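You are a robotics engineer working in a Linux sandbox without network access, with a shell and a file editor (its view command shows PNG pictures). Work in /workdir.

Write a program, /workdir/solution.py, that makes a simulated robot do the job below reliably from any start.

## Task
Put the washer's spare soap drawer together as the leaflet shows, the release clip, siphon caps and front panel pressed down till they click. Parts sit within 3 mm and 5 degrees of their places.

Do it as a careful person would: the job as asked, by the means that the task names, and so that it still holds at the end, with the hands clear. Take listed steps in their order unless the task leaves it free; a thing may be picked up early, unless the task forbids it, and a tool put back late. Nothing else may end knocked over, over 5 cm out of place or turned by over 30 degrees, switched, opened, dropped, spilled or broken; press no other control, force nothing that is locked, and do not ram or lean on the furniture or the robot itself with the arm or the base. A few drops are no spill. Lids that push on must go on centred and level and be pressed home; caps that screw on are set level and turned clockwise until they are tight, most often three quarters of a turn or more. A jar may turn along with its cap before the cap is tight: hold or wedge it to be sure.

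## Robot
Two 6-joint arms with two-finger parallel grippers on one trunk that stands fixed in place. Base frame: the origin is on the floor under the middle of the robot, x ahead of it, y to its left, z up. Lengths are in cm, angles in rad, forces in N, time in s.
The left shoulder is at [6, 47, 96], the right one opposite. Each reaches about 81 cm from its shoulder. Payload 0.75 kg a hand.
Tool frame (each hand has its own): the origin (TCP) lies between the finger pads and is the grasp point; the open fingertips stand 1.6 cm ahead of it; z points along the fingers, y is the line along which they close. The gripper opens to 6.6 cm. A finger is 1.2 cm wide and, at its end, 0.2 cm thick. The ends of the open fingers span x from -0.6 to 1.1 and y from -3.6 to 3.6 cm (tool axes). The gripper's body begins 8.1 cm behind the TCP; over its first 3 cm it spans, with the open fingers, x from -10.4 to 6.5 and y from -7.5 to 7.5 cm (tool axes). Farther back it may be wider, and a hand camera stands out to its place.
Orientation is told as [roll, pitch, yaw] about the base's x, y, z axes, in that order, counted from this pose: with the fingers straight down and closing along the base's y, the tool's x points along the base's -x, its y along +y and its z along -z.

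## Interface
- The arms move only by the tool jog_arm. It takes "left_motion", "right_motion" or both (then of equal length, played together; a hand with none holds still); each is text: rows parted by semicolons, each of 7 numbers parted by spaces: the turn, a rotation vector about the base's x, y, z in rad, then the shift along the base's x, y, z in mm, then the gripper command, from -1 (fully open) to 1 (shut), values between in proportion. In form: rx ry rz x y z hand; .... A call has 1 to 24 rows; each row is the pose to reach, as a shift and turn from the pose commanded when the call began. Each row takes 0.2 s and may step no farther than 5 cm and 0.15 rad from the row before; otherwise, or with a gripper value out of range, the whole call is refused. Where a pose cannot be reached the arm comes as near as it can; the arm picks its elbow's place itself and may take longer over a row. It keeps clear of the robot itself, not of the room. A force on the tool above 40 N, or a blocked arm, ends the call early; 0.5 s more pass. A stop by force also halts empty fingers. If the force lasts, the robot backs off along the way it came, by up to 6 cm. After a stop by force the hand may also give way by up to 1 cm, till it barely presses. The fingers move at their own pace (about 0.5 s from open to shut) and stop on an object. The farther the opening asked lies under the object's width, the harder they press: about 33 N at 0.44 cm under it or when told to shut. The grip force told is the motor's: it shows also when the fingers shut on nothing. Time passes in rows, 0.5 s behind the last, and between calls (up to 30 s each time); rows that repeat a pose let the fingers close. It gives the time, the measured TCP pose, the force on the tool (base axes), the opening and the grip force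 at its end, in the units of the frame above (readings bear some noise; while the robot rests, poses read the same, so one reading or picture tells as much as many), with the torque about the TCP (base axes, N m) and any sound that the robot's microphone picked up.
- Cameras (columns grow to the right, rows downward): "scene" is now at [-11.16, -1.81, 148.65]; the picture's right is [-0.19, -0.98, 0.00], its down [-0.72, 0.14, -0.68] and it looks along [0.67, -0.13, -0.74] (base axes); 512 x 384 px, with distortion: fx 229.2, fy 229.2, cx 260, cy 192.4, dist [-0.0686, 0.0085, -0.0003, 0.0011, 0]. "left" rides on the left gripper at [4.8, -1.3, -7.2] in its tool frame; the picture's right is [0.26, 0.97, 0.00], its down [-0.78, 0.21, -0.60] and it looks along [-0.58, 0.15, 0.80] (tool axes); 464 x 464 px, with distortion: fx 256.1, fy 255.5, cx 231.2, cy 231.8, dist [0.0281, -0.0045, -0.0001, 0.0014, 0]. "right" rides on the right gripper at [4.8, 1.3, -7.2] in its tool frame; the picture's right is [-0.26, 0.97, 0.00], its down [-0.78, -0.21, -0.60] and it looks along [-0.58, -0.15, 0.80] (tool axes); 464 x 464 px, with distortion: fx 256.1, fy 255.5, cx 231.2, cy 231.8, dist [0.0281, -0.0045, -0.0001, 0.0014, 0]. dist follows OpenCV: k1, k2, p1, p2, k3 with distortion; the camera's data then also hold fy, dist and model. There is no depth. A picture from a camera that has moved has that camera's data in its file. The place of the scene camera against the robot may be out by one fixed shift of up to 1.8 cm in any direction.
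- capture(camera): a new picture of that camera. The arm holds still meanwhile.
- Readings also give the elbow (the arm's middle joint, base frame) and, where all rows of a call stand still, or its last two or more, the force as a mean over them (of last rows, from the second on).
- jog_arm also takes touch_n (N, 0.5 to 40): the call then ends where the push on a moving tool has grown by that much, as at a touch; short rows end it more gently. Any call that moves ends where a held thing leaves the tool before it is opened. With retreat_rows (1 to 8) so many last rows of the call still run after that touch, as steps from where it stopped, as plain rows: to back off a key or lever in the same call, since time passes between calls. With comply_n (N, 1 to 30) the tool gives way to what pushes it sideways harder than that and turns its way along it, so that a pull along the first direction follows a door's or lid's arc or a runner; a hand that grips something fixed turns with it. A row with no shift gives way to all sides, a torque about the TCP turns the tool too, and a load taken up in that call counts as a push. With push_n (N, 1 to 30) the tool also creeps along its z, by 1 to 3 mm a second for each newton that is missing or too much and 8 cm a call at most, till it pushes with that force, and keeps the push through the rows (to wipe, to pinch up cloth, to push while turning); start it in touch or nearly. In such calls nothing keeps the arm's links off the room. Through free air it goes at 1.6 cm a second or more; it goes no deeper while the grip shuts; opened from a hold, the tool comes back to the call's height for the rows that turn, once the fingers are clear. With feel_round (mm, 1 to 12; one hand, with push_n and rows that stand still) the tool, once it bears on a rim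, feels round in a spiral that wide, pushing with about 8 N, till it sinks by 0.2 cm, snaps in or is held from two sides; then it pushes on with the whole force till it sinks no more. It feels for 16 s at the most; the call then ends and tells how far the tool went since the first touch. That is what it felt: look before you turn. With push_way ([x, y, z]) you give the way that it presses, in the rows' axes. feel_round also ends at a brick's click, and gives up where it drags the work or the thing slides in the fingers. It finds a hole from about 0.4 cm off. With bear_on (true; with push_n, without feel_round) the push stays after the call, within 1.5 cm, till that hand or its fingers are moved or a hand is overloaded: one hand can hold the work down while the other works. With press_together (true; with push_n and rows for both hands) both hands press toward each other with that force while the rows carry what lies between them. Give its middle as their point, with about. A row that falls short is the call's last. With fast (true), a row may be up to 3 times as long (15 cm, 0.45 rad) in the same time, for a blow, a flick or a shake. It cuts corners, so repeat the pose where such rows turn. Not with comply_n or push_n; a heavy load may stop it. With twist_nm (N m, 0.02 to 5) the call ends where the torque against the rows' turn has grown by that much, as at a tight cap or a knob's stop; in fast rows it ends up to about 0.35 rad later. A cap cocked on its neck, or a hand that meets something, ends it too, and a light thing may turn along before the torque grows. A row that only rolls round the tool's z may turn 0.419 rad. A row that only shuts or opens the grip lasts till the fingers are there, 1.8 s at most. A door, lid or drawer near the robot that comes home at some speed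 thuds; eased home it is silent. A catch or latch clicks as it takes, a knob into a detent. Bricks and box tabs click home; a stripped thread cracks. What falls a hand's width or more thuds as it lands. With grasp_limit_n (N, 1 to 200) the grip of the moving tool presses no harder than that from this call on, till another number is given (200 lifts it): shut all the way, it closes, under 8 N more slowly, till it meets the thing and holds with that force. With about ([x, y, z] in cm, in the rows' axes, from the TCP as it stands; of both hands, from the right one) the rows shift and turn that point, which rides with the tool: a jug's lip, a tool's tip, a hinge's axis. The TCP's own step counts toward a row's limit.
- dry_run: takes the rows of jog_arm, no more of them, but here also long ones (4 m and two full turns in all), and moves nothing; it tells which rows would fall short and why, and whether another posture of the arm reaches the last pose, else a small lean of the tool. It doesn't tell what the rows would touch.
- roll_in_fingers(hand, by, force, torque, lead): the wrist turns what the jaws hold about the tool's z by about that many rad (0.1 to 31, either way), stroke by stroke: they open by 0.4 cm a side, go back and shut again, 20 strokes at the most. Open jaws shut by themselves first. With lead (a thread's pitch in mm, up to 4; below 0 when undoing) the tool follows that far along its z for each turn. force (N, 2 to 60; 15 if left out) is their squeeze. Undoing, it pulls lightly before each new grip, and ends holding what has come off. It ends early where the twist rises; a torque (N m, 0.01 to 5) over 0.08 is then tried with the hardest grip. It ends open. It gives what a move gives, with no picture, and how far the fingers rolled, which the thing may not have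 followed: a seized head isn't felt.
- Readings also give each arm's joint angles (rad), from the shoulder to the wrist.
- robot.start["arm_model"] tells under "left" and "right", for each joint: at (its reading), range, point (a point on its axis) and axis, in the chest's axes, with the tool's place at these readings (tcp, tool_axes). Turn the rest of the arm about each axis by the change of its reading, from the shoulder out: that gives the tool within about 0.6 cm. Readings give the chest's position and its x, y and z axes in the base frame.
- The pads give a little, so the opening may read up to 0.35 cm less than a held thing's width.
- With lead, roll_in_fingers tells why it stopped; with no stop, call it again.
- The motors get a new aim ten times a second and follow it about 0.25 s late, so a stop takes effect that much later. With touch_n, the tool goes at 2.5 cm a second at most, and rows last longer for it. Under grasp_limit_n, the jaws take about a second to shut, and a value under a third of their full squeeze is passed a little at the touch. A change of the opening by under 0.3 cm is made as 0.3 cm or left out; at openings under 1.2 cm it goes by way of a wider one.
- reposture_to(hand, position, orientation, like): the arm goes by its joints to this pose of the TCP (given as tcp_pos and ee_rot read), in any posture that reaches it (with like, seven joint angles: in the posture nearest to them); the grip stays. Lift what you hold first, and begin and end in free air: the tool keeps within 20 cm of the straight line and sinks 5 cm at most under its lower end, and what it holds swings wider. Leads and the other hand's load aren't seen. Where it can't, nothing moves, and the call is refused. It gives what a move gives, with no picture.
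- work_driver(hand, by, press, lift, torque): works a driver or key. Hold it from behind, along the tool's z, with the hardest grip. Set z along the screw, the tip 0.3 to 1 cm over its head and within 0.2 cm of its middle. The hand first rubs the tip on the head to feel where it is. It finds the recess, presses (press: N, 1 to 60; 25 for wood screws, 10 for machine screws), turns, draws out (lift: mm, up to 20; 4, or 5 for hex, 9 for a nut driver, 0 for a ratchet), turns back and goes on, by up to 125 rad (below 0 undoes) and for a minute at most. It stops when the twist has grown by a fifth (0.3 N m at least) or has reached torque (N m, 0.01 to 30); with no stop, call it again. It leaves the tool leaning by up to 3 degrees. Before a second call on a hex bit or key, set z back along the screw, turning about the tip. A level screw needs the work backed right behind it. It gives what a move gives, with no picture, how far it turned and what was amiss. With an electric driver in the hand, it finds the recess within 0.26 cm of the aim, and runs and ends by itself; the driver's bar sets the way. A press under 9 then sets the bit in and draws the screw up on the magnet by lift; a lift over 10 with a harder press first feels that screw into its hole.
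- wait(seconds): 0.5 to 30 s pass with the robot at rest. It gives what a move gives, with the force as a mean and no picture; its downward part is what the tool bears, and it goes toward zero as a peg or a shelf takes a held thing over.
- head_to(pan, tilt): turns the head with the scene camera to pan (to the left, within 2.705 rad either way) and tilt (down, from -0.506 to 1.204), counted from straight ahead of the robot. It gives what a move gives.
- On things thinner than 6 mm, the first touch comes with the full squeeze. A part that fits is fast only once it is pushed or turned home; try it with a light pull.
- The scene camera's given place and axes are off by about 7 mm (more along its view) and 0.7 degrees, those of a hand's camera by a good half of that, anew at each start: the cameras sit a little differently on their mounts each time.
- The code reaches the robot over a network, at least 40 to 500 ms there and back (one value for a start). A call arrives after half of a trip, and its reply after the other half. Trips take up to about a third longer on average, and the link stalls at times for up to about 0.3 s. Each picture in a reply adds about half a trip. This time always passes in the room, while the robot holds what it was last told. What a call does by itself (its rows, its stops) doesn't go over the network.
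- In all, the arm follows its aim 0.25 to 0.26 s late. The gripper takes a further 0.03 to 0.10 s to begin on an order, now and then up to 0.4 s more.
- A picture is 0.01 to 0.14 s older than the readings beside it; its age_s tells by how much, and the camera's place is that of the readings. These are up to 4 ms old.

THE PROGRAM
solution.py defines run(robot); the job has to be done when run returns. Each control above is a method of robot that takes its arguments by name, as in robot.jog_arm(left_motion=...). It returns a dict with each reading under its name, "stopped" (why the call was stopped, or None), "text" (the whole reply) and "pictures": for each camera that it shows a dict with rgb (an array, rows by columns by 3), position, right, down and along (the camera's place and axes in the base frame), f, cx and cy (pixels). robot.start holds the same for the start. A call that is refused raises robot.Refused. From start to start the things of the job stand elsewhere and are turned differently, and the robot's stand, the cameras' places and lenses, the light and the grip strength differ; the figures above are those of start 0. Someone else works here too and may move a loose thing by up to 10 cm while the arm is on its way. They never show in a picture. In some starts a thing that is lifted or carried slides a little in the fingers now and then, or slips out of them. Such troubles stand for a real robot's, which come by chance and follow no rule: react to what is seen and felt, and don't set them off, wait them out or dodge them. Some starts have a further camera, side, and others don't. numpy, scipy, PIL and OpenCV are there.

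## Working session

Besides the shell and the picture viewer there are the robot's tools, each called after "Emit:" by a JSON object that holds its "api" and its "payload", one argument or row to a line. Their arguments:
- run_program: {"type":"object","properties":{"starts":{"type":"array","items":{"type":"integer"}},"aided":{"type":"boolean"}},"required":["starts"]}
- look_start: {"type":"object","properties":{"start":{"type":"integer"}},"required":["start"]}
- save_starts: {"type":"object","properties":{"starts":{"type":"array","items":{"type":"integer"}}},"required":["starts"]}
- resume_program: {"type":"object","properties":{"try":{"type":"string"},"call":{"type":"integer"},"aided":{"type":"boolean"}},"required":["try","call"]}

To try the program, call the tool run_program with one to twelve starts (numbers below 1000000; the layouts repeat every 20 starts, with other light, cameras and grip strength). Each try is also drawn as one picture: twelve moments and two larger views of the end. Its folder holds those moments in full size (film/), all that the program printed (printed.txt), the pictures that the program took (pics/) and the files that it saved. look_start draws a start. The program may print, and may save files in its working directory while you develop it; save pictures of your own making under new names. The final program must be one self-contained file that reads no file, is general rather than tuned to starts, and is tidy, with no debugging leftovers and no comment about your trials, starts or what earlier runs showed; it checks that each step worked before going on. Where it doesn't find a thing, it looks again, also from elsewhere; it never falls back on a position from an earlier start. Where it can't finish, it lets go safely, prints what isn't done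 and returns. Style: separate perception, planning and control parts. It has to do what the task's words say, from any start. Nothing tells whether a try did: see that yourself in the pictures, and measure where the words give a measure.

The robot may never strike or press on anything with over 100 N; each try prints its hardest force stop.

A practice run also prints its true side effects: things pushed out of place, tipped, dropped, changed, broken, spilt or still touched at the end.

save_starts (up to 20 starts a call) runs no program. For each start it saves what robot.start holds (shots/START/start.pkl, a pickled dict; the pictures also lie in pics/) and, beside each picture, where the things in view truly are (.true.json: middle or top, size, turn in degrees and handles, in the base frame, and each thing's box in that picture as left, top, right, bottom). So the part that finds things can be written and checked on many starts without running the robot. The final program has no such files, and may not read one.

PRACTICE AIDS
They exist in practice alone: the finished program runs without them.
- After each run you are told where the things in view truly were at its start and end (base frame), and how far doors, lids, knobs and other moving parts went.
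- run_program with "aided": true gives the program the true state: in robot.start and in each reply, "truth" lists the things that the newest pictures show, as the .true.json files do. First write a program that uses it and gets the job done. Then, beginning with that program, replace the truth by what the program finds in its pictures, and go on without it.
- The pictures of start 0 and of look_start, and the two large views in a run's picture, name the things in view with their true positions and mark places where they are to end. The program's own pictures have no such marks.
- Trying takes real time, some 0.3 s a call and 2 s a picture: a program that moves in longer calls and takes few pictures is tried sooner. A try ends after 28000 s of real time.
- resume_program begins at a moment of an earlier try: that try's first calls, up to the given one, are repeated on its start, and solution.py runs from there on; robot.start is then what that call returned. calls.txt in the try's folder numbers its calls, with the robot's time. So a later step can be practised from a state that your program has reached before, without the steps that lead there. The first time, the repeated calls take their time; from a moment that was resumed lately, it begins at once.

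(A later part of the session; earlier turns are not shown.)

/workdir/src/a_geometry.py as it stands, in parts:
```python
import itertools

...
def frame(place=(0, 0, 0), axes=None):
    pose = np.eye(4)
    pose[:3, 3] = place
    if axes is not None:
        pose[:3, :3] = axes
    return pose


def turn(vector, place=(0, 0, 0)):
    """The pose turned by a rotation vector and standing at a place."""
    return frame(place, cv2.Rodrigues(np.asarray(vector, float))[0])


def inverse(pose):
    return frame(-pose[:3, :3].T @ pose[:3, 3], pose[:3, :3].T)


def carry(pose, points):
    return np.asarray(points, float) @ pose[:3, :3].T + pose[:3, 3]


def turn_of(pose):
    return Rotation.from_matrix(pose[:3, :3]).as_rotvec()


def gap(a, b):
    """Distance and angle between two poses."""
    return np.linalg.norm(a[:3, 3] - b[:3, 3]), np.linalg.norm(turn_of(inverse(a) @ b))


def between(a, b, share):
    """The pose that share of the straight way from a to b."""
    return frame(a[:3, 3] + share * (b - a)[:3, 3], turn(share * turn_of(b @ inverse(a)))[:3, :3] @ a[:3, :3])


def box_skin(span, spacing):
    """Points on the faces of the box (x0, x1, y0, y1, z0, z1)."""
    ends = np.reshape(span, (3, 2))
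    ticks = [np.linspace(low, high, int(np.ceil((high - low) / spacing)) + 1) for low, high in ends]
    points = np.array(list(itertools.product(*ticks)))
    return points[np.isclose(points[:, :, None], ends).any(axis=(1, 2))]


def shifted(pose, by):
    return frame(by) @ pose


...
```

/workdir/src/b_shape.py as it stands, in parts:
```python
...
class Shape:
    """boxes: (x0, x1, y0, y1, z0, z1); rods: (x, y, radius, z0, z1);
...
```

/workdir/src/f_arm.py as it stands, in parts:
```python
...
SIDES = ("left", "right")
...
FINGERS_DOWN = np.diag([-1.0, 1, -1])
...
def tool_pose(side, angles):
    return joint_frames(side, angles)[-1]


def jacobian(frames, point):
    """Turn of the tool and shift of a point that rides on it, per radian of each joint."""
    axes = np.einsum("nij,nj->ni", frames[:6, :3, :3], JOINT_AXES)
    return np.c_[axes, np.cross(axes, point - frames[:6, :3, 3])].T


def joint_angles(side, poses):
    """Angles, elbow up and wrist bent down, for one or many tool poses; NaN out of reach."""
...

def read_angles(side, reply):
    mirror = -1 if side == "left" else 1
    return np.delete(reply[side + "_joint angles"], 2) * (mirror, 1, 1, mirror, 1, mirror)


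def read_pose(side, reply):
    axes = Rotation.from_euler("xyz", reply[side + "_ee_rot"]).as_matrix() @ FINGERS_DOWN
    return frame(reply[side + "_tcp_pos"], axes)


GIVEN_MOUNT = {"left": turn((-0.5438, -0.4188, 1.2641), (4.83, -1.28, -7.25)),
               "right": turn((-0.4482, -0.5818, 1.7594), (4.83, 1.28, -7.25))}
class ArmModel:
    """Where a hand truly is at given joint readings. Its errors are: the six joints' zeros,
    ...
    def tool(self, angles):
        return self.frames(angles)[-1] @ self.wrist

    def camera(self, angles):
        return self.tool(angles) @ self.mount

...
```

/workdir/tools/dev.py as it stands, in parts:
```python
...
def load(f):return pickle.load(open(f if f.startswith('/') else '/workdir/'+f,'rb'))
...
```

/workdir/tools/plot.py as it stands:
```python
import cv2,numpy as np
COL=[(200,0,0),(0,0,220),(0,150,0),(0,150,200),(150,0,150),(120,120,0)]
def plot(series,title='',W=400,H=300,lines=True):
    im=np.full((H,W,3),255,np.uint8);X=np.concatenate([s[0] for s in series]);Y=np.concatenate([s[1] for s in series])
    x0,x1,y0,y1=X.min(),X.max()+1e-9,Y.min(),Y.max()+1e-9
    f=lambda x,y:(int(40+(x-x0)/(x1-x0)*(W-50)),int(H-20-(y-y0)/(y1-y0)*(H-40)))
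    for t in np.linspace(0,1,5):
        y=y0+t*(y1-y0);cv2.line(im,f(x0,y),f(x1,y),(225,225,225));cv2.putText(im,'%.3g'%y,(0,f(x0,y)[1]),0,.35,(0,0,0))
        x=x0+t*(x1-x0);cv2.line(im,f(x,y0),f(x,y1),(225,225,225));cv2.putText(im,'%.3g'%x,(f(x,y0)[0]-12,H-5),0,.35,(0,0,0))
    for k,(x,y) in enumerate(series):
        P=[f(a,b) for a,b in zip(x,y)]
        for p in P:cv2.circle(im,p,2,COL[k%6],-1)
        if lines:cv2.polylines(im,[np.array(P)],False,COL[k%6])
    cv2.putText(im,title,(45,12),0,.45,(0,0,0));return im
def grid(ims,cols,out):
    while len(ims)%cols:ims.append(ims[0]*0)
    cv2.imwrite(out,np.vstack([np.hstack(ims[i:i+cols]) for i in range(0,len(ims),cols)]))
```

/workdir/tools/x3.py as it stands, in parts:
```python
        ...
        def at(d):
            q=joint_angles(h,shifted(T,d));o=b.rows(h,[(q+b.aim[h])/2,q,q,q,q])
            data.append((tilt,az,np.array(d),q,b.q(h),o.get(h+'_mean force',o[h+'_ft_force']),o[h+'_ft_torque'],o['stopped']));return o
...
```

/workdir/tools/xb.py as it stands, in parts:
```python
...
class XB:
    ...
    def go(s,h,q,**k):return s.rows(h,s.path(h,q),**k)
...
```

```bash
cd /workdir && cat > src/h_plan.py <<'E'


# ======================================================================================
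# Planning: what stands where, and the room that a hand needs
# ======================================================================================

PINCH = np.array([0.28, 0, 1.25])      # the point of the tool that is brought onto a pinch
TIP = np.array([0.28, 0, 1.75])        # the end of the shut fingers
WIDEST = 6.6
PALM = np.concatenate([box_skin(box, 1.5) for box in (
    (-4.5, 4.0, -7.5, 7.5, -15, -8.1), (3.0, 6.5, -3.5, 3.5, -11, -6.8), (-10.4, -4.5, -3.2, 3.2, -14, -8.1))])


@functools.lru_cache(maxsize=None)
def hand_points(opening):
    """Points on the outside of a hand, in the tool frame."""
    points = [PALM]
    for z in (1.75, 1.5, 1.25, 1.0, 0.7, 0.4, 0, -0.5, -1, -1.6, -2.3, -3, -3.8, -4.6, -5.5, -6.4, -7.3):
        x0, x1, y0, y1 = (np.interp(-z, -FINGER_SECTIONS[:, 0], column) for column in FINGER_SECTIONS[:, 1:].T)
        points.append([(x, side * (y + opening / 2), z)
                       for x in np.linspace(x0, x1, 4) for y in (y0, y1) for side in BOTH])
    return np.concatenate(points)


class Thing:
    """A part of the kit: its pose (None while it is not found) and its seat once it is in it."""

    def __init__(self, name, kind):
        self.name, self.kind = name, kind
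        self.pose = self.seat = None

    @property
    def middle(self):
        return carry(self.pose, self.kind.shape.middle)


class World:
    def __init__(self):
        self.table = 74.0
        self.body = Thing("drawer body", BODY)
        self.parts = [Thing("siphon cap" if seat.kind is CAP else seat.name, seat.kind) for seat in SEATS]
        self.things = [self.body] + self.parts
        self.clutter = Shape([(15, 95, -60, 60, 70, self.table + 9)], step=5)
        self.leaflet = 64.0
        self.ground = None

    def solids(self, without=()):
        return [(thing.kind.shape, thing.pose) for thing in self.things
                if thing.pose is not None and thing not in without]

    def move_body(self, pose):
        """Takes a new pose of the body, and with it of all that sits in it."""
        for part in self.parts:
            if part.seat:
                part.pose = pose @ inverse(self.body.pose) @ part.pose
        self.body.pose = pose

    def clearance(self, points, without=(), most=2.5):
        """How near points come to the things, the clutter and the leaning leaflet."""
        least = min(most, np.min(0.9 * (self.leaflet - points[:, 0]) + 0.33 * (points[:, 2] - self.table)))
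        points = points[points[:, 2] < self.table + 14]
        for shape, pose in self.solids(without) + [(self.clutter, np.eye(4))]:
            least = min(least, shape.clearance(carry(inverse(pose), points), max(least, 0)))
        return least

    def headroom(self, points):
        return points[:, 2].min() - self.table

    def room(self, points, without=()):
        """How much bare table there is round each point (x, y)."""
        room = self.ground.room(points)
        for shape, pose in self.solids(without):
            corners = carry(pose, list(itertools.product(*shape.span)))[:, :2]
            centre, size, angle = cv2.minAreaRect(corners.astype(np.float32))
            beyond = np.abs((points - centre) @ turn(Z * np.radians(angle))[:2, :2]) - np.array(size) / 2
            room = np.minimum(room, np.linalg.norm(np.maximum(beyond, 0), axis=-1))
        return room


def excess(value):
    return np.maximum(value, 0)


def strain(angles):
    """How awkward postures are; infinite where they come too near a joint's end."""
    _, shoulder, elbow, forearm, pitch, roll = np.moveaxis(angles, -1, 0)
    most_pitch = 2.05 - 0.5 * np.sqrt(excess(-np.cos(roll)))
    possible = ((-1.0 < shoulder) & (shoulder < 1.14) & (0.45 < elbow) & (elbow < 2.6) & (np.abs(forearm) < 2.5)
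                & (0.25 < pitch) & (pitch < most_pitch) & (np.abs(roll) < 2.9))
    cost = (4 * excess(0.95 - elbow) ** 2 + 20 * excess(shoulder - 1.0) ** 2 + 0.15 * forearm ** 2
            + 4 * excess(0.6 - pitch) ** 2 + excess(np.abs(roll) - 2.4) ** 2)
    return np.where(possible, cost, np.inf)


def tilt(poses):
    """How far the fingers lean from straight down."""
    return np.arccos(np.clip(-poses[..., 2, 2], -1, 1))


def arched_path(world, model, start, goal, points, without=()):
    """Joint angles from start to goal, lifted at the shoulder so that the points that ride
    on the tool pass over everything. None if they cannot."""
    swing = np.abs(goal - start) @ (25, 25, 20, 10, 11, 7)
    line = np.linspace(start, goal, int(swing) + 3)
    up = np.array([0, -1, 0, 0, 0, 0])

    def lift_needed(angles):
        for lift in np.arange(0, 0.6, 0.025):
            there = carry(model.tool(angles + lift * up), points)
            if world.headroom(there) > 1.2 and world.clearance(there, without, 1.9) > 1.8:
                return lift
        return np.inf

    lifts = np.array([lift_needed(angles) for angles in line])
    if np.isinf(lifts).any():
        return None
    lifts = np.minimum(np.maximum.accumulate(lifts), np.maximum.accumulate(lifts[::-1])[::-1])
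    places = np.arange(len(lifts))
    lifts = np.max(lifts - 0.015 * excess(np.abs(places[:, None] - places) - 2), axis=1)
    return np.concatenate([[start], line + lifts[:, None] * up, [goal]])


# ======================================================================================
# Planning: where to look from
# ======================================================================================

def viewpoints(model, target, distance, elevations):
    """Postures, with their strain, in which the hand's camera looks at the target."""
    turns = np.arange(0, 2 * np.pi, np.pi / 8)
    eulers = [(azimuth, QUARTER + elevation, roll) for azimuth in turns for elevation in elevations for roll in turns]
    cameras = np.tile(np.eye(4), (len(eulers), 1, 1))
    cameras[:, :3, :3] = Rotation.from_euler("ZYZ", eulers).as_matrix()
    cameras[:, :3, 3] = target - distance * cameras[:, :3, 2]
    tools = cameras @ inverse(model.mount)
    angles = model.angles(tools)
    cost = strain(angles) + excess(tilt(tools) - 0.9) * 3
    return angles[np.isfinite(cost)], cost[np.isfinite(cost)]


def choose_viewpoint(world, model, target, distance, near, unlike=(), elevations=(0.9, 1.15, 1.4), without=()):
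    """A free posture with a clear sight of the target, not far from the posture `near`, and
    looking otherwise than the camera poses `unlike`. None if there is none."""
    angles, cost = viewpoints(model, target, distance, elevations)
    cameras = np.array([model.camera(posture) for posture in angles]).reshape(-1, 4, 4)
    cost = cost + 0.25 * np.abs(angles - near) @ (1, 1, 1, 1, 1, 0.7)
    for other in unlike:
        cost += 2 * np.exp(-np.sum((cameras[:, :3, 2] - other[:3, 2]) ** 2, axis=1) / 0.25)
        cost += 2 * np.exp(-np.sum((cameras[:, :3, :3] - other[:3, :3]) ** 2, axis=(1, 2)) / 1.5)
    for index in np.argsort(cost):
        hand = carry(model.tool(angles[index]), hand_points(WIDEST))
        sight = np.linspace(target, cameras[index, :3, 3], 30)[3:]
        if world.headroom(hand) > 2 and world.clearance(hand) > 2 and (
                world.ground is None or world.clearance(sight, without) > 0.8):
            return angles[index]
    return None


# ======================================================================================
# Planning: grasps, and chains of them by way of the table
# ======================================================================================

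HOVER = 3.5          # how far above a grasp the hand stops to look
REGRASP = 2.0        # the cost of setting a part down and taking it anew


class Grasp:
    """The tool's pose in a part's frame, with the opening for letting go."""

    def __init__(self, pose, width, cost):
        self.pose, self.width, self.cost = pose, width, cost
        self.loose = round(max(width + 0.7, 1.3), 2)


@functools.lru_cache(maxsize=None)
def grasps_of(kind):
    grasps = []
    for point, axis, width, cost in kind.pinches:
        for side, angle in itertools.product(BOTH[:1] if len(kind.twins) > 1 else BOTH, np.radians(range(0, 360, 10))):
            along = turn(axis * angle)[:3, :3] @ (X if axis[2] else -Z)
            axes = np.array([np.cross(side * axis, along), side * axis, along]).T
            grasp = Grasp(frame(point - axes @ PINCH, axes), width, cost)
            if kind.shape.clearance(carry(grasp.pose, hand_points(grasp.loose)), 1) > 0.08:
                grasps.append(grasp)
    return grasps


class Hold:
    """One hand holding a part that stands at a pose: how wide it may open there, how far
    above that pose it must let go, and the cost of it all."""

    def __init__(self, side, grasp, pose, twin, cost):
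        self.side, self.grasp, self.pose, self.twin, self.cost = side, grasp, pose, twin, cost
        self.tool = pose @ twin @ grasp.pose
        self.opening, self.drop = grasp.loose, 0.0


def check_on_table(world, model, thing, hold):
    """Completes a hold on a part that stands free, with the cost of what is in its way."""
    if not np.isfinite(strain(model.angles(shifted(hold.tool, HOVER * Z)))):
        return np.inf
    best = np.inf
    for play in (2.4, 1.5, 1.0):
        opening = round(min(WIDEST, max(1.3, hold.grasp.width + play)), 2)
        hand = carry(hold.tool, hand_points(opening))
        own = thing.kind.shape.clearance(carry(hold.grasp.pose, hand_points(opening)), 1)
        gaps = [world.clearance(hand + lift * Z, [thing], 1.5) for lift in (0, 1.5)]
        if min(gaps) > 0.3 and own > 0.25 and world.headroom(hand) > 0.2 and world.headroom(hand[:len(PALM)]) > 0.8:
            cost = (1.5 - min(gaps)) ** 2 + 0.4 * (2.4 - play) ** 2
            if cost < best:
                best, hold.opening = cost, opening
        if best < 0.3:
            break
    return best


def check_at_seat(world, model, thing, hold, seat):
    """Completes a hold on a part in its seat, with the cost of letting go early."""
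    if not np.isfinite(strain(model.angles(shifted(hold.tool, (seat.guided + 2.5) * Z)))):
        return np.inf
    hand = carry(hold.tool, hand_points(hold.grasp.loose))
    for hold.drop in np.arange(0, max(0.1, min(seat.guided - 1.5, 2.0)), 0.25):
        if min(world.clearance(hand + (hold.drop + lift) * Z, [thing], 1) for lift in (0, 0.6, 1.5)) > 0.15:
            palm = world.clearance(hand[:len(PALM)] + hold.drop * Z, [thing], 1.5)
            if palm > 0.6 and world.headroom(hand) + hold.drop > 0.8:
                return 0.7 * hold.drop + (1.5 - palm) + (1.0 if hold.drop and seat.kind.clicks else 0)
    return np.inf


def parking_places(world, thing, rests, keep_out=None):
    """Poses on bare table at which a part may be set down, and their costs."""
    spots = np.array(list(itertools.product(np.arange(24, 62, 2.5), np.arange(-35, 40, 2.5))))
    poses, costs = [], []
    for rest in rests:
        round_foot = len(thing.kind.twins) > 2 and abs(rest[2, 2]) > 0.9
        for yaw in np.radians(range(0, 1 if round_foot else 360, 15)):
            laid = turn(Z * yaw) @ rest
            foot = spots[:, None] + carry(laid, box_skin(thing.kind.shape.span, 3.0))[:, :2]
            room = world.room(foot, [thing]).min(axis=1)
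            if keep_out is not None:
                room = np.minimum(room, keep_out(foot).min(axis=1))
            cost = 0.08 * excess(5 - room) ** 2 + 0.012 * np.linalg.norm(spots - thing.middle[:2], axis=1)
            left = room > 1.5
            for _ in range(30 if round_foot else 10):
                if left.any():
                    best = np.flatnonzero(left)[np.argmin(cost[left])]
                    left &= np.linalg.norm(spots - spots[best], axis=1) > (3 if round_foot else 6)
                    poses.append(shifted(laid, (*spots[best], world.table)))
                    costs.append(cost[best])
    return poses, costs


class Transfer:
    """Finds the cheapest chain of holds that takes a part to a seat or, without one, to bare
    table outside keep_out. Holds are checked against the things only when a chain uses them."""

    def __init__(self, world, models, thing, seat=None, keep_out=None, shunned=()):
        self.world, self.models, self.thing, self.seat = world, models, thing, seat
        kind = thing.kind
        self.grasps = grasps_of(kind)
        lying = [rest for rest in kind.rests[1:] if rest[2, 2] > thing.pose[2, 2] - 0.3]
        parks, costs = parking_places(world, thing, kind.rests[:1] + lying, keep_out)
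        self.poses = [thing.pose] + ([world.body.pose @ seat.pose] if seat else []) + parks
        self.place_cost = np.r_[np.zeros(len(self.poses) - len(parks)), costs]
        self.goals = [1] if seat else list(range(1, len(self.poses)))
        self._list_holds(shunned)
        self.checked = {}

    def _list_holds(self, shunned):
        twins = self.thing.kind.twins
        offsets = twins[:, None] @ np.array([grasp.pose for grasp in self.grasps])
        own_cost = np.array([grasp.cost for grasp in self.grasps])
        table = []
        for node, pose in enumerate(self.poses):
            tools = pose @ offsets
            slant = np.abs(tools[..., 2, 1])
            twin, grasp = np.nonzero((tilt(tools) < 1.15) & (slant < max(0.12, slant.min() + 0.15) if node == 0 else
                                                             (tilt(tools) < 1.15) & (slant < 0.12)))
            tools = tools[twin, grasp]
            at_seat = node == 1 and self.seat is not None
            cost = (2.2 if at_seat else 0.8) * tilt(tools) ** 2 + own_cost[grasp] * (1 if at_seat else 0.4)
            for number, side in enumerate(SIDES):
                total = cost + strain(self.models[side].angles(tools)) * (1.5 if at_seat else 1)
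                total += [2.0 * shunned.count((side, self.grasps[index])) for index in grasp] if node == 0 else 0
                table.append(np.c_[0 * twin + node, 0 * twin + number, twin, grasp, total][np.isfinite(total)])
        table = np.concatenate(table)
        self.node, self.side, self.twin, self.grasp = table[:, :4].T.astype(int)
        self.cost, self.carrier = table[:, 4], self.side * len(self.grasps) + self.grasp

    def _check(self, entry):
        node, side = self.node[entry], SIDES[self.side[entry]]
        hold = Hold(side, self.grasps[self.grasp[entry]], self.poses[node], self.thing.kind.twins[self.twin[entry]], 0)
        if node == 1 and self.seat:
            self.cost[entry] += check_at_seat(self.world, self.models[side], self.thing, hold, self.seat)
        else:
            self.cost[entry] += check_on_table(self.world, self.models[side], self.thing, hold)
        hold.cost = self.cost[entry]
        self.checked[entry] = hold

    def _cheapest(self):
        """The entries of the cheapest chain as far as is known, and its cost."""
        to_go = np.full(len(self.poses), np.inf)
        to_go[self.goals] = self.place_cost[self.goals]
        layers = []
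        for _ in range(4):
            placing = self.cost + to_go[self.node]
            carrying = np.full(2 * len(self.grasps), np.inf)
            np.minimum.at(carrying, self.carrier, placing)
            taking = self.cost + carrying[self.carrier]
            layers.append((placing, taking))
            to_go = np.full(len(self.poses), np.inf)
            np.minimum.at(to_go, self.node, taking + REGRASP + self.place_cost[self.node])
            to_go[:2] = np.inf
        totals = [np.min(taking[self.node == 0], initial=np.inf) for _, taking in layers]
        chain, node = [], 0
        for placing, taking in layers[np.argmin(totals)::-1] if np.isfinite(min(totals)) else []:
            chain.append(np.argmin(np.where(self.node == node, taking, np.inf)))
            chain.append(np.argmin(np.where(self.carrier == self.carrier[chain[-1]], placing, np.inf)))
            node = self.node[chain[-1]]
        return chain, min(totals)

    def plan(self):
        """The holds, by turns for taking and for placing, and their whole cost."""
        for _ in range(600):
            chain, cost = self._cheapest()
            unchecked = [entry for entry in chain if entry not in self.checked]
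            if not unchecked:
                return [self.checked[entry] for entry in chain], cost
            for entry in unchecked:
                self._check(entry)
        return [], np.inf
E
cat > src/i_control.py <<'E'


# ======================================================================================
# Control: one arm with soft, sticky joints
# ======================================================================================

SAG = np.array([0, 22, 6, 0, 1, 0]) * 1e-3           # where joints come to rest beyond their aim,
DRAG = np.array([2, 15, 6, 4, 3, 3]) * 1e-3          # and how far they trail it
STIFFNESS = np.array([150, 280, 260, 40, 115, 20])   # N m per rad
BACK_OFF = np.array([12, -45, -25, 30, 40, 25]) * 1e-3


class Stopped(Exception):
    """A move ended early."""


class Link:
    """The robot, its latest reply, and the clicks it has heard."""

    def __init__(self, robot):
        self.robot, self.reply, self.clicks = robot, robot.start, 0

    def call(self, name, **arguments):
        reply = getattr(self.robot, name)(**arguments)
        self.clicks += "click" in reply["text"]
        if "left_tcp_pos" in reply:
            self.reply = reply
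        return reply


class Arm:
    def __init__(self, link, side, model):
        self.link, self.side, self.model = link, side, model
        self.aim = self.angles
        self.adrift = True                  # whether the aim is only roughly known
        self.ways = np.ones(6)              # the way each joint last moved
        self.asked_opening = WIDEST

    @property
    def angles(self):
        return joint_angles(self.side, read_pose(self.side, self.link.reply))

    @property
    def pose(self):
        return self.model.tool(self.angles)

    @property
    def opening(self):
        return self.link.reply[self.side + "_width"]

    @property
    def force(self):
        return np.array(self.link.reply[self.side + "_ft_force"])

    def play(self, aims):
        """Sends joint aims, one for each row or more where the step is long."""
        grip = np.clip(1 - 2 * self.asked_opening / WIDEST, -1, 1)
        steps = [self.aim]
        for aim in aims:
            length, angle = gap(tool_pose(self.side, steps[-1]), tool_pose(self.side, aim))
            steps += list(np.linspace(steps[-1], aim, 2 + int(max(length / 4, angle / 0.135)))[1:])
        for first in range(1, len(steps), 24):
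            origin = tool_pose(self.side, self.aim)
            poses = [tool_pose(self.side, aim) for aim in steps[first:first + 24]]
            rows = [(*turn_of(pose @ inverse(origin)), *(10 * (pose - origin)[:3, 3]), grip) for pose in poses]
            motion = "; ".join(" ".join(f"{value:.5f}" for value in row) for row in rows)
            stopped = self.link.call("jog_arm", **{self.side + "_motion": motion})["stopped"]
            self.aim = steps[first + len(rows) - 1]
            if stopped:
                self.aim, self.adrift = self.angles, True
                raise Stopped(stopped)

    def follow(self, path, pace=2.5):
        """Goes along joint angles at up to `pace` cm a row, easing in and out, with the aim
        set off so that sag and friction cancel."""
        path = np.array(path)
        poses = [tool_pose(self.side, angles) for angles in path]
        lengths = [np.hypot(*(np.array(gap(a, b)) * (1, 20))) + 1e-6 for a, b in zip(poses, poses[1:])]
        marks = np.r_[0, np.cumsum(lengths)]
        speeds = np.minimum(1, np.arange(1, int(marks[-1] / pace) + 3) / 3)
        speeds = np.r_[np.minimum(speeds, speeds[::-1]), 0.1]
        places = np.cumsum(speeds) / speeds.sum() * marks[-1]
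        rows = np.column_stack([np.interp(places, marks, joint) for joint in path.T])
        aims, turned_at = [], path[0]
        for angles in rows:
            moved = angles - turned_at
            self.ways = np.where(np.abs(moved) > 0.003, np.sign(moved), self.ways)
            turned_at = np.where(moved * self.ways > 0, angles, turned_at)
            aims.append(angles - SAG + DRAG * self.ways)
        self.play(aims)

    def slide(self, pose, pace=1.2):
        """Goes in a straight line, as far as the arm reaches."""
        start = self.pose
        path = self.model.angles(np.array([between(start, pose, share) for share in np.linspace(0, 1, 9)]))
        path = list(itertools.takewhile(lambda angles: np.all(np.abs(angles - path[0]) < 1.5), path))
        self.follow(path + path[-1:], pace)

    def anchor(self, angles):
        """Makes the aim known again, by a move to angles that are close by."""
        aim = angles - SAG
        pose = tool_pose(self.side, aim)
        orientation = Rotation.from_matrix(pose[:3, :3] @ FINGERS_DOWN).as_euler("xyz")
        like = np.insert(aim * mirror(self.side), 2, 0)
        self.link.call("reposture_to", hand=self.side, position=pose[:3, 3].tolist(),
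                       orientation=orientation.tolist(), like=like.tolist())
        self.aim, self.adrift = aim, False

    def settle(self, pose, point, tolerance, tries=6):
        """Brings a point that rides on the tool to where it is at this pose. Small steps stick,
        so each try backs all joints off and eases them in again. Returns the miss."""
        goal, target = self.model.angles(pose), carry(pose, point)
        moves = jacobian(self.model.frames(goal), target)[3:5]
        signs = np.array([(a, 1, b, c, d, 1) for a, b, c, d in itertools.product(BOTH, repeat=4) if b > 0 or a > 0])
        back_off = min(signs * BACK_OFF, key=lambda off: np.linalg.norm(moves @ (off * (1, 0.35, 1, 1, 1, 1))) + 10 * off[2])
        self.ways = -np.sign(back_off)
        aim = goal - SAG + DRAG * self.ways * (1, 1, 0.3, 0.7, 0.5, 0.5)
        for attempt in range(tries):
            self.play([aim + share * back_off for share in (0.6, 1, 1, 0.5, 0.2, 0.07, 0, 0)])
            miss = carry(self.pose, point) - target
            if np.linalg.norm(miss * (1, 1, 0.4)) < tolerance:
                break
            aim = aim - (self.angles - goal) * (0.7 if attempt == 0 else 0.45)
        return miss

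    def shift(self, by):
        """Moves the aim by a short way, keeping what it is set off by."""
        angles = self.angles
        step = self.model.angles(shifted(self.model.tool(angles), by)) - angles
        self.play([self.aim + 0.6 * step, self.aim + step])

    def push(self, point, force):
        """Aims so that, where the tool is held up at a point that rides on it, it presses
        straight down there with about this force."""
        angles = self.angles
        frames = self.model.frames(angles)
        torques = -force * jacobian(frames, carry(frames[-1], point))[5] / 100
        aim = angles - SAG + DRAG * (0, 1, 0, 0, 0, 0) + torques / STIFFNESS
        self.play([(self.aim + aim) / 2, aim, aim])

    def set_opening(self, opening):
        self.asked_opening = opening
        self.play([self.aim])
E
python3 - <<'E'
s=open('src/f_arm.py').read()
s=s.replace('''def read_angles(side, reply):
    mirror = -1 if side == "left" else 1
    return np.delete(reply[side + "_joint angles"], 2) * (mirror, 1, 1, mirror, 1, mirror)
''','''def mirror(side):
    """The signs with which the robot tells these angles."""
    return np.array([-1, 1, 1, -1, 1, -1] if side == "left" else [1] * 6)


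def read_angles(side, reply):
    return np.delete(reply[side + "_joint angles"], 2) * mirror(side)
''')
open('src/f_arm.py','w').write(s)
s=open('src/a_geometry.py').read()
s=s.replace('import itertools','import functools\nimport itertools')
open('src/a_geometry.py','w').write(s)
E
cat > tools/plansim.py <<'E'
exec(open('/workdir/tools/dev.py').read())
import time
KEY={'drawer body':'body','detergent gate':'gate','release clip':'clip','softener insert':'softener','bleach insert':'bleach','siphon cap':'siphon','front panel':'panel'}
def true_pose(t,kind):
    R=turn(Z*np.radians(t['yaw']))@turn(X*np.radians(t['tilt'])) if kind is not CAP else turn(Z*np.radians(t['yaw']))@turn(Y*np.radians(t['tilt']))@turn(Z*QUARTER)
    return shifted(kind.laid(R),(*t['centre'][:2],74))
class G:
    def __init__(s,y):s.y=y
    def room(s,p):return np.minimum.reduce([p[...,0]-21,65-p[...,0],p[...,1]-s.y+26,s.y+27-p[...,1]])
def true_world(n):
    D={(t['name'],tuple(t['centre'])):t for f in sorted(glob.glob(f'/workdir/shots/{n}/pics/*.true.json')) for t in json.load(open(f))['things']};T=list(D.values())
    w=World();w.clutter=Shape([(0,1,0,1,0,1)]);w.leaflet=66
    for th in w.things:
        t=[t for t in T if KEY[th.name] in t['name']][0];T.remove(t);th.pose=true_pose(t,th.kind)
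    w.ground=G(w.body.pose[1,3]);return w
if __name__=='__main__':
    M={h:ArmModel(h,GIVEN_MOUNT[h]) for h in SIDES}
    for n in map(int,sys.argv[1:]):
        w=true_world(n);s=''
        for th,seat in zip(w.parts,SEATS):
            t=time.time();ch,c=Transfer(w,M,th,seat).plan()
            s+=f'{seat.name[:4]} {c:.1f}['+' '.join(f'{h.side[0]}{np.degrees(tilt(h.tool)):.0f}' for h in ch)+(f' w{ch[-1].grasp.width} d{ch[-1].drop}' if ch else '')+f'] {time.time()-t:.0f}s; '
            th.pose=w.body.pose@seat.pose;th.seat=seat
        print(n,s,flush=True)
E
time python3 tools/plansim.py 0 1 2 3
```

```text
0 dete 0.1[l10 l10 w1.4 d0.0] 0s; rele 4.0[r20 r20 l30 l30 w2.4 d0.0] 0s; soft 0.2[l0 l0 w4.3 d0.25] 0s; blea 1.1[r10 r10 w4.3 d1.5] 1s; soft 0.4[l20 l20 w1.8 d0.0] 0s; blea 4.3[r20 r20 r50 r40 w1.8 d0.0] 0s; fron 0.0[l0 l0 w1.2 d0.0] 0s; 
1 dete 0.0[l0 l0 w1.4 d0.0] 0s; rele 2.8[r20 r20 l10 l10 w2.4 d0.0] 0s; soft 1.8[l30 l30 w4.3 d0.5] 0s; blea inf[] 0s; soft 4.0[r40 r50 l20 l20 w1.8 d0.0] 0s; blea 4.6[r40 r50 l30 l30 w1.8 d0.0] 0s; fron inf[] 0s; 
2 dete 2.5[r0 r0 l20 l20 w1.4 d0.0] 0s; rele 3.6[r10 r10 l30 l30 w2.4 d0.0] 0s; soft 0.2[l0 l0 w4.3 d0.25] 0s; blea 2.2[r10 r10 w4.3 d1.5] 1s; soft 4.0[r0 r0 r50 r40 w1.8 d0.0] 0s; blea 0.9[r30 r30 w1.8 d0.0] 0s; fron 0.0[l0 l0 w1.2 d0.0] 0s; 
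3 dete 0.1[l10 l10 w1.4 d0.0] 0s; rele 3.7[r20 r20 l30 l30 w2.4 d0.0] 0s; soft 0.2[l0 l0 w4.3 d0.25] 0s; blea 1.3[l10 l10 w4.3 d1.5] 0s; soft 0.8[r30 r30 w1.8 d0.0] 0s; blea 0.3[r10 r10 w1.8 d0.0] 0s; fron 0.0[l0 l0 w1.2 d0.0] 0s; 
real	0m7.431s
user	0m7.319s
sys	0m0.146s
```

```bash
cd /workdir; ls; wc -l src/*.py tools/*.py
```

```text
pics
runs
shots
solution.py
src
start0
tools
v
   74 src/a_geometry.py
   87 src/b_shape.py
  110 src/c_parts.py
  123 src/d_view.py
   47 src/e_hand.py
  122 src/f_arm.py
  330 src/h_plan.py
  143 src/i_control.py
   96 tools/base.py
   12 tools/crop.py
   28 tools/dev.py
   10 tools/dump.py
   40 tools/fitparts.py
   12 tools/m.py
   24 tools/models.py
   24 tools/plansim.py
   17 tools/plot.py
   14 tools/x1.py
   12 tools/x2.py
   18 tools/x3.py
   39 tools/xb.py
 1382 total
```

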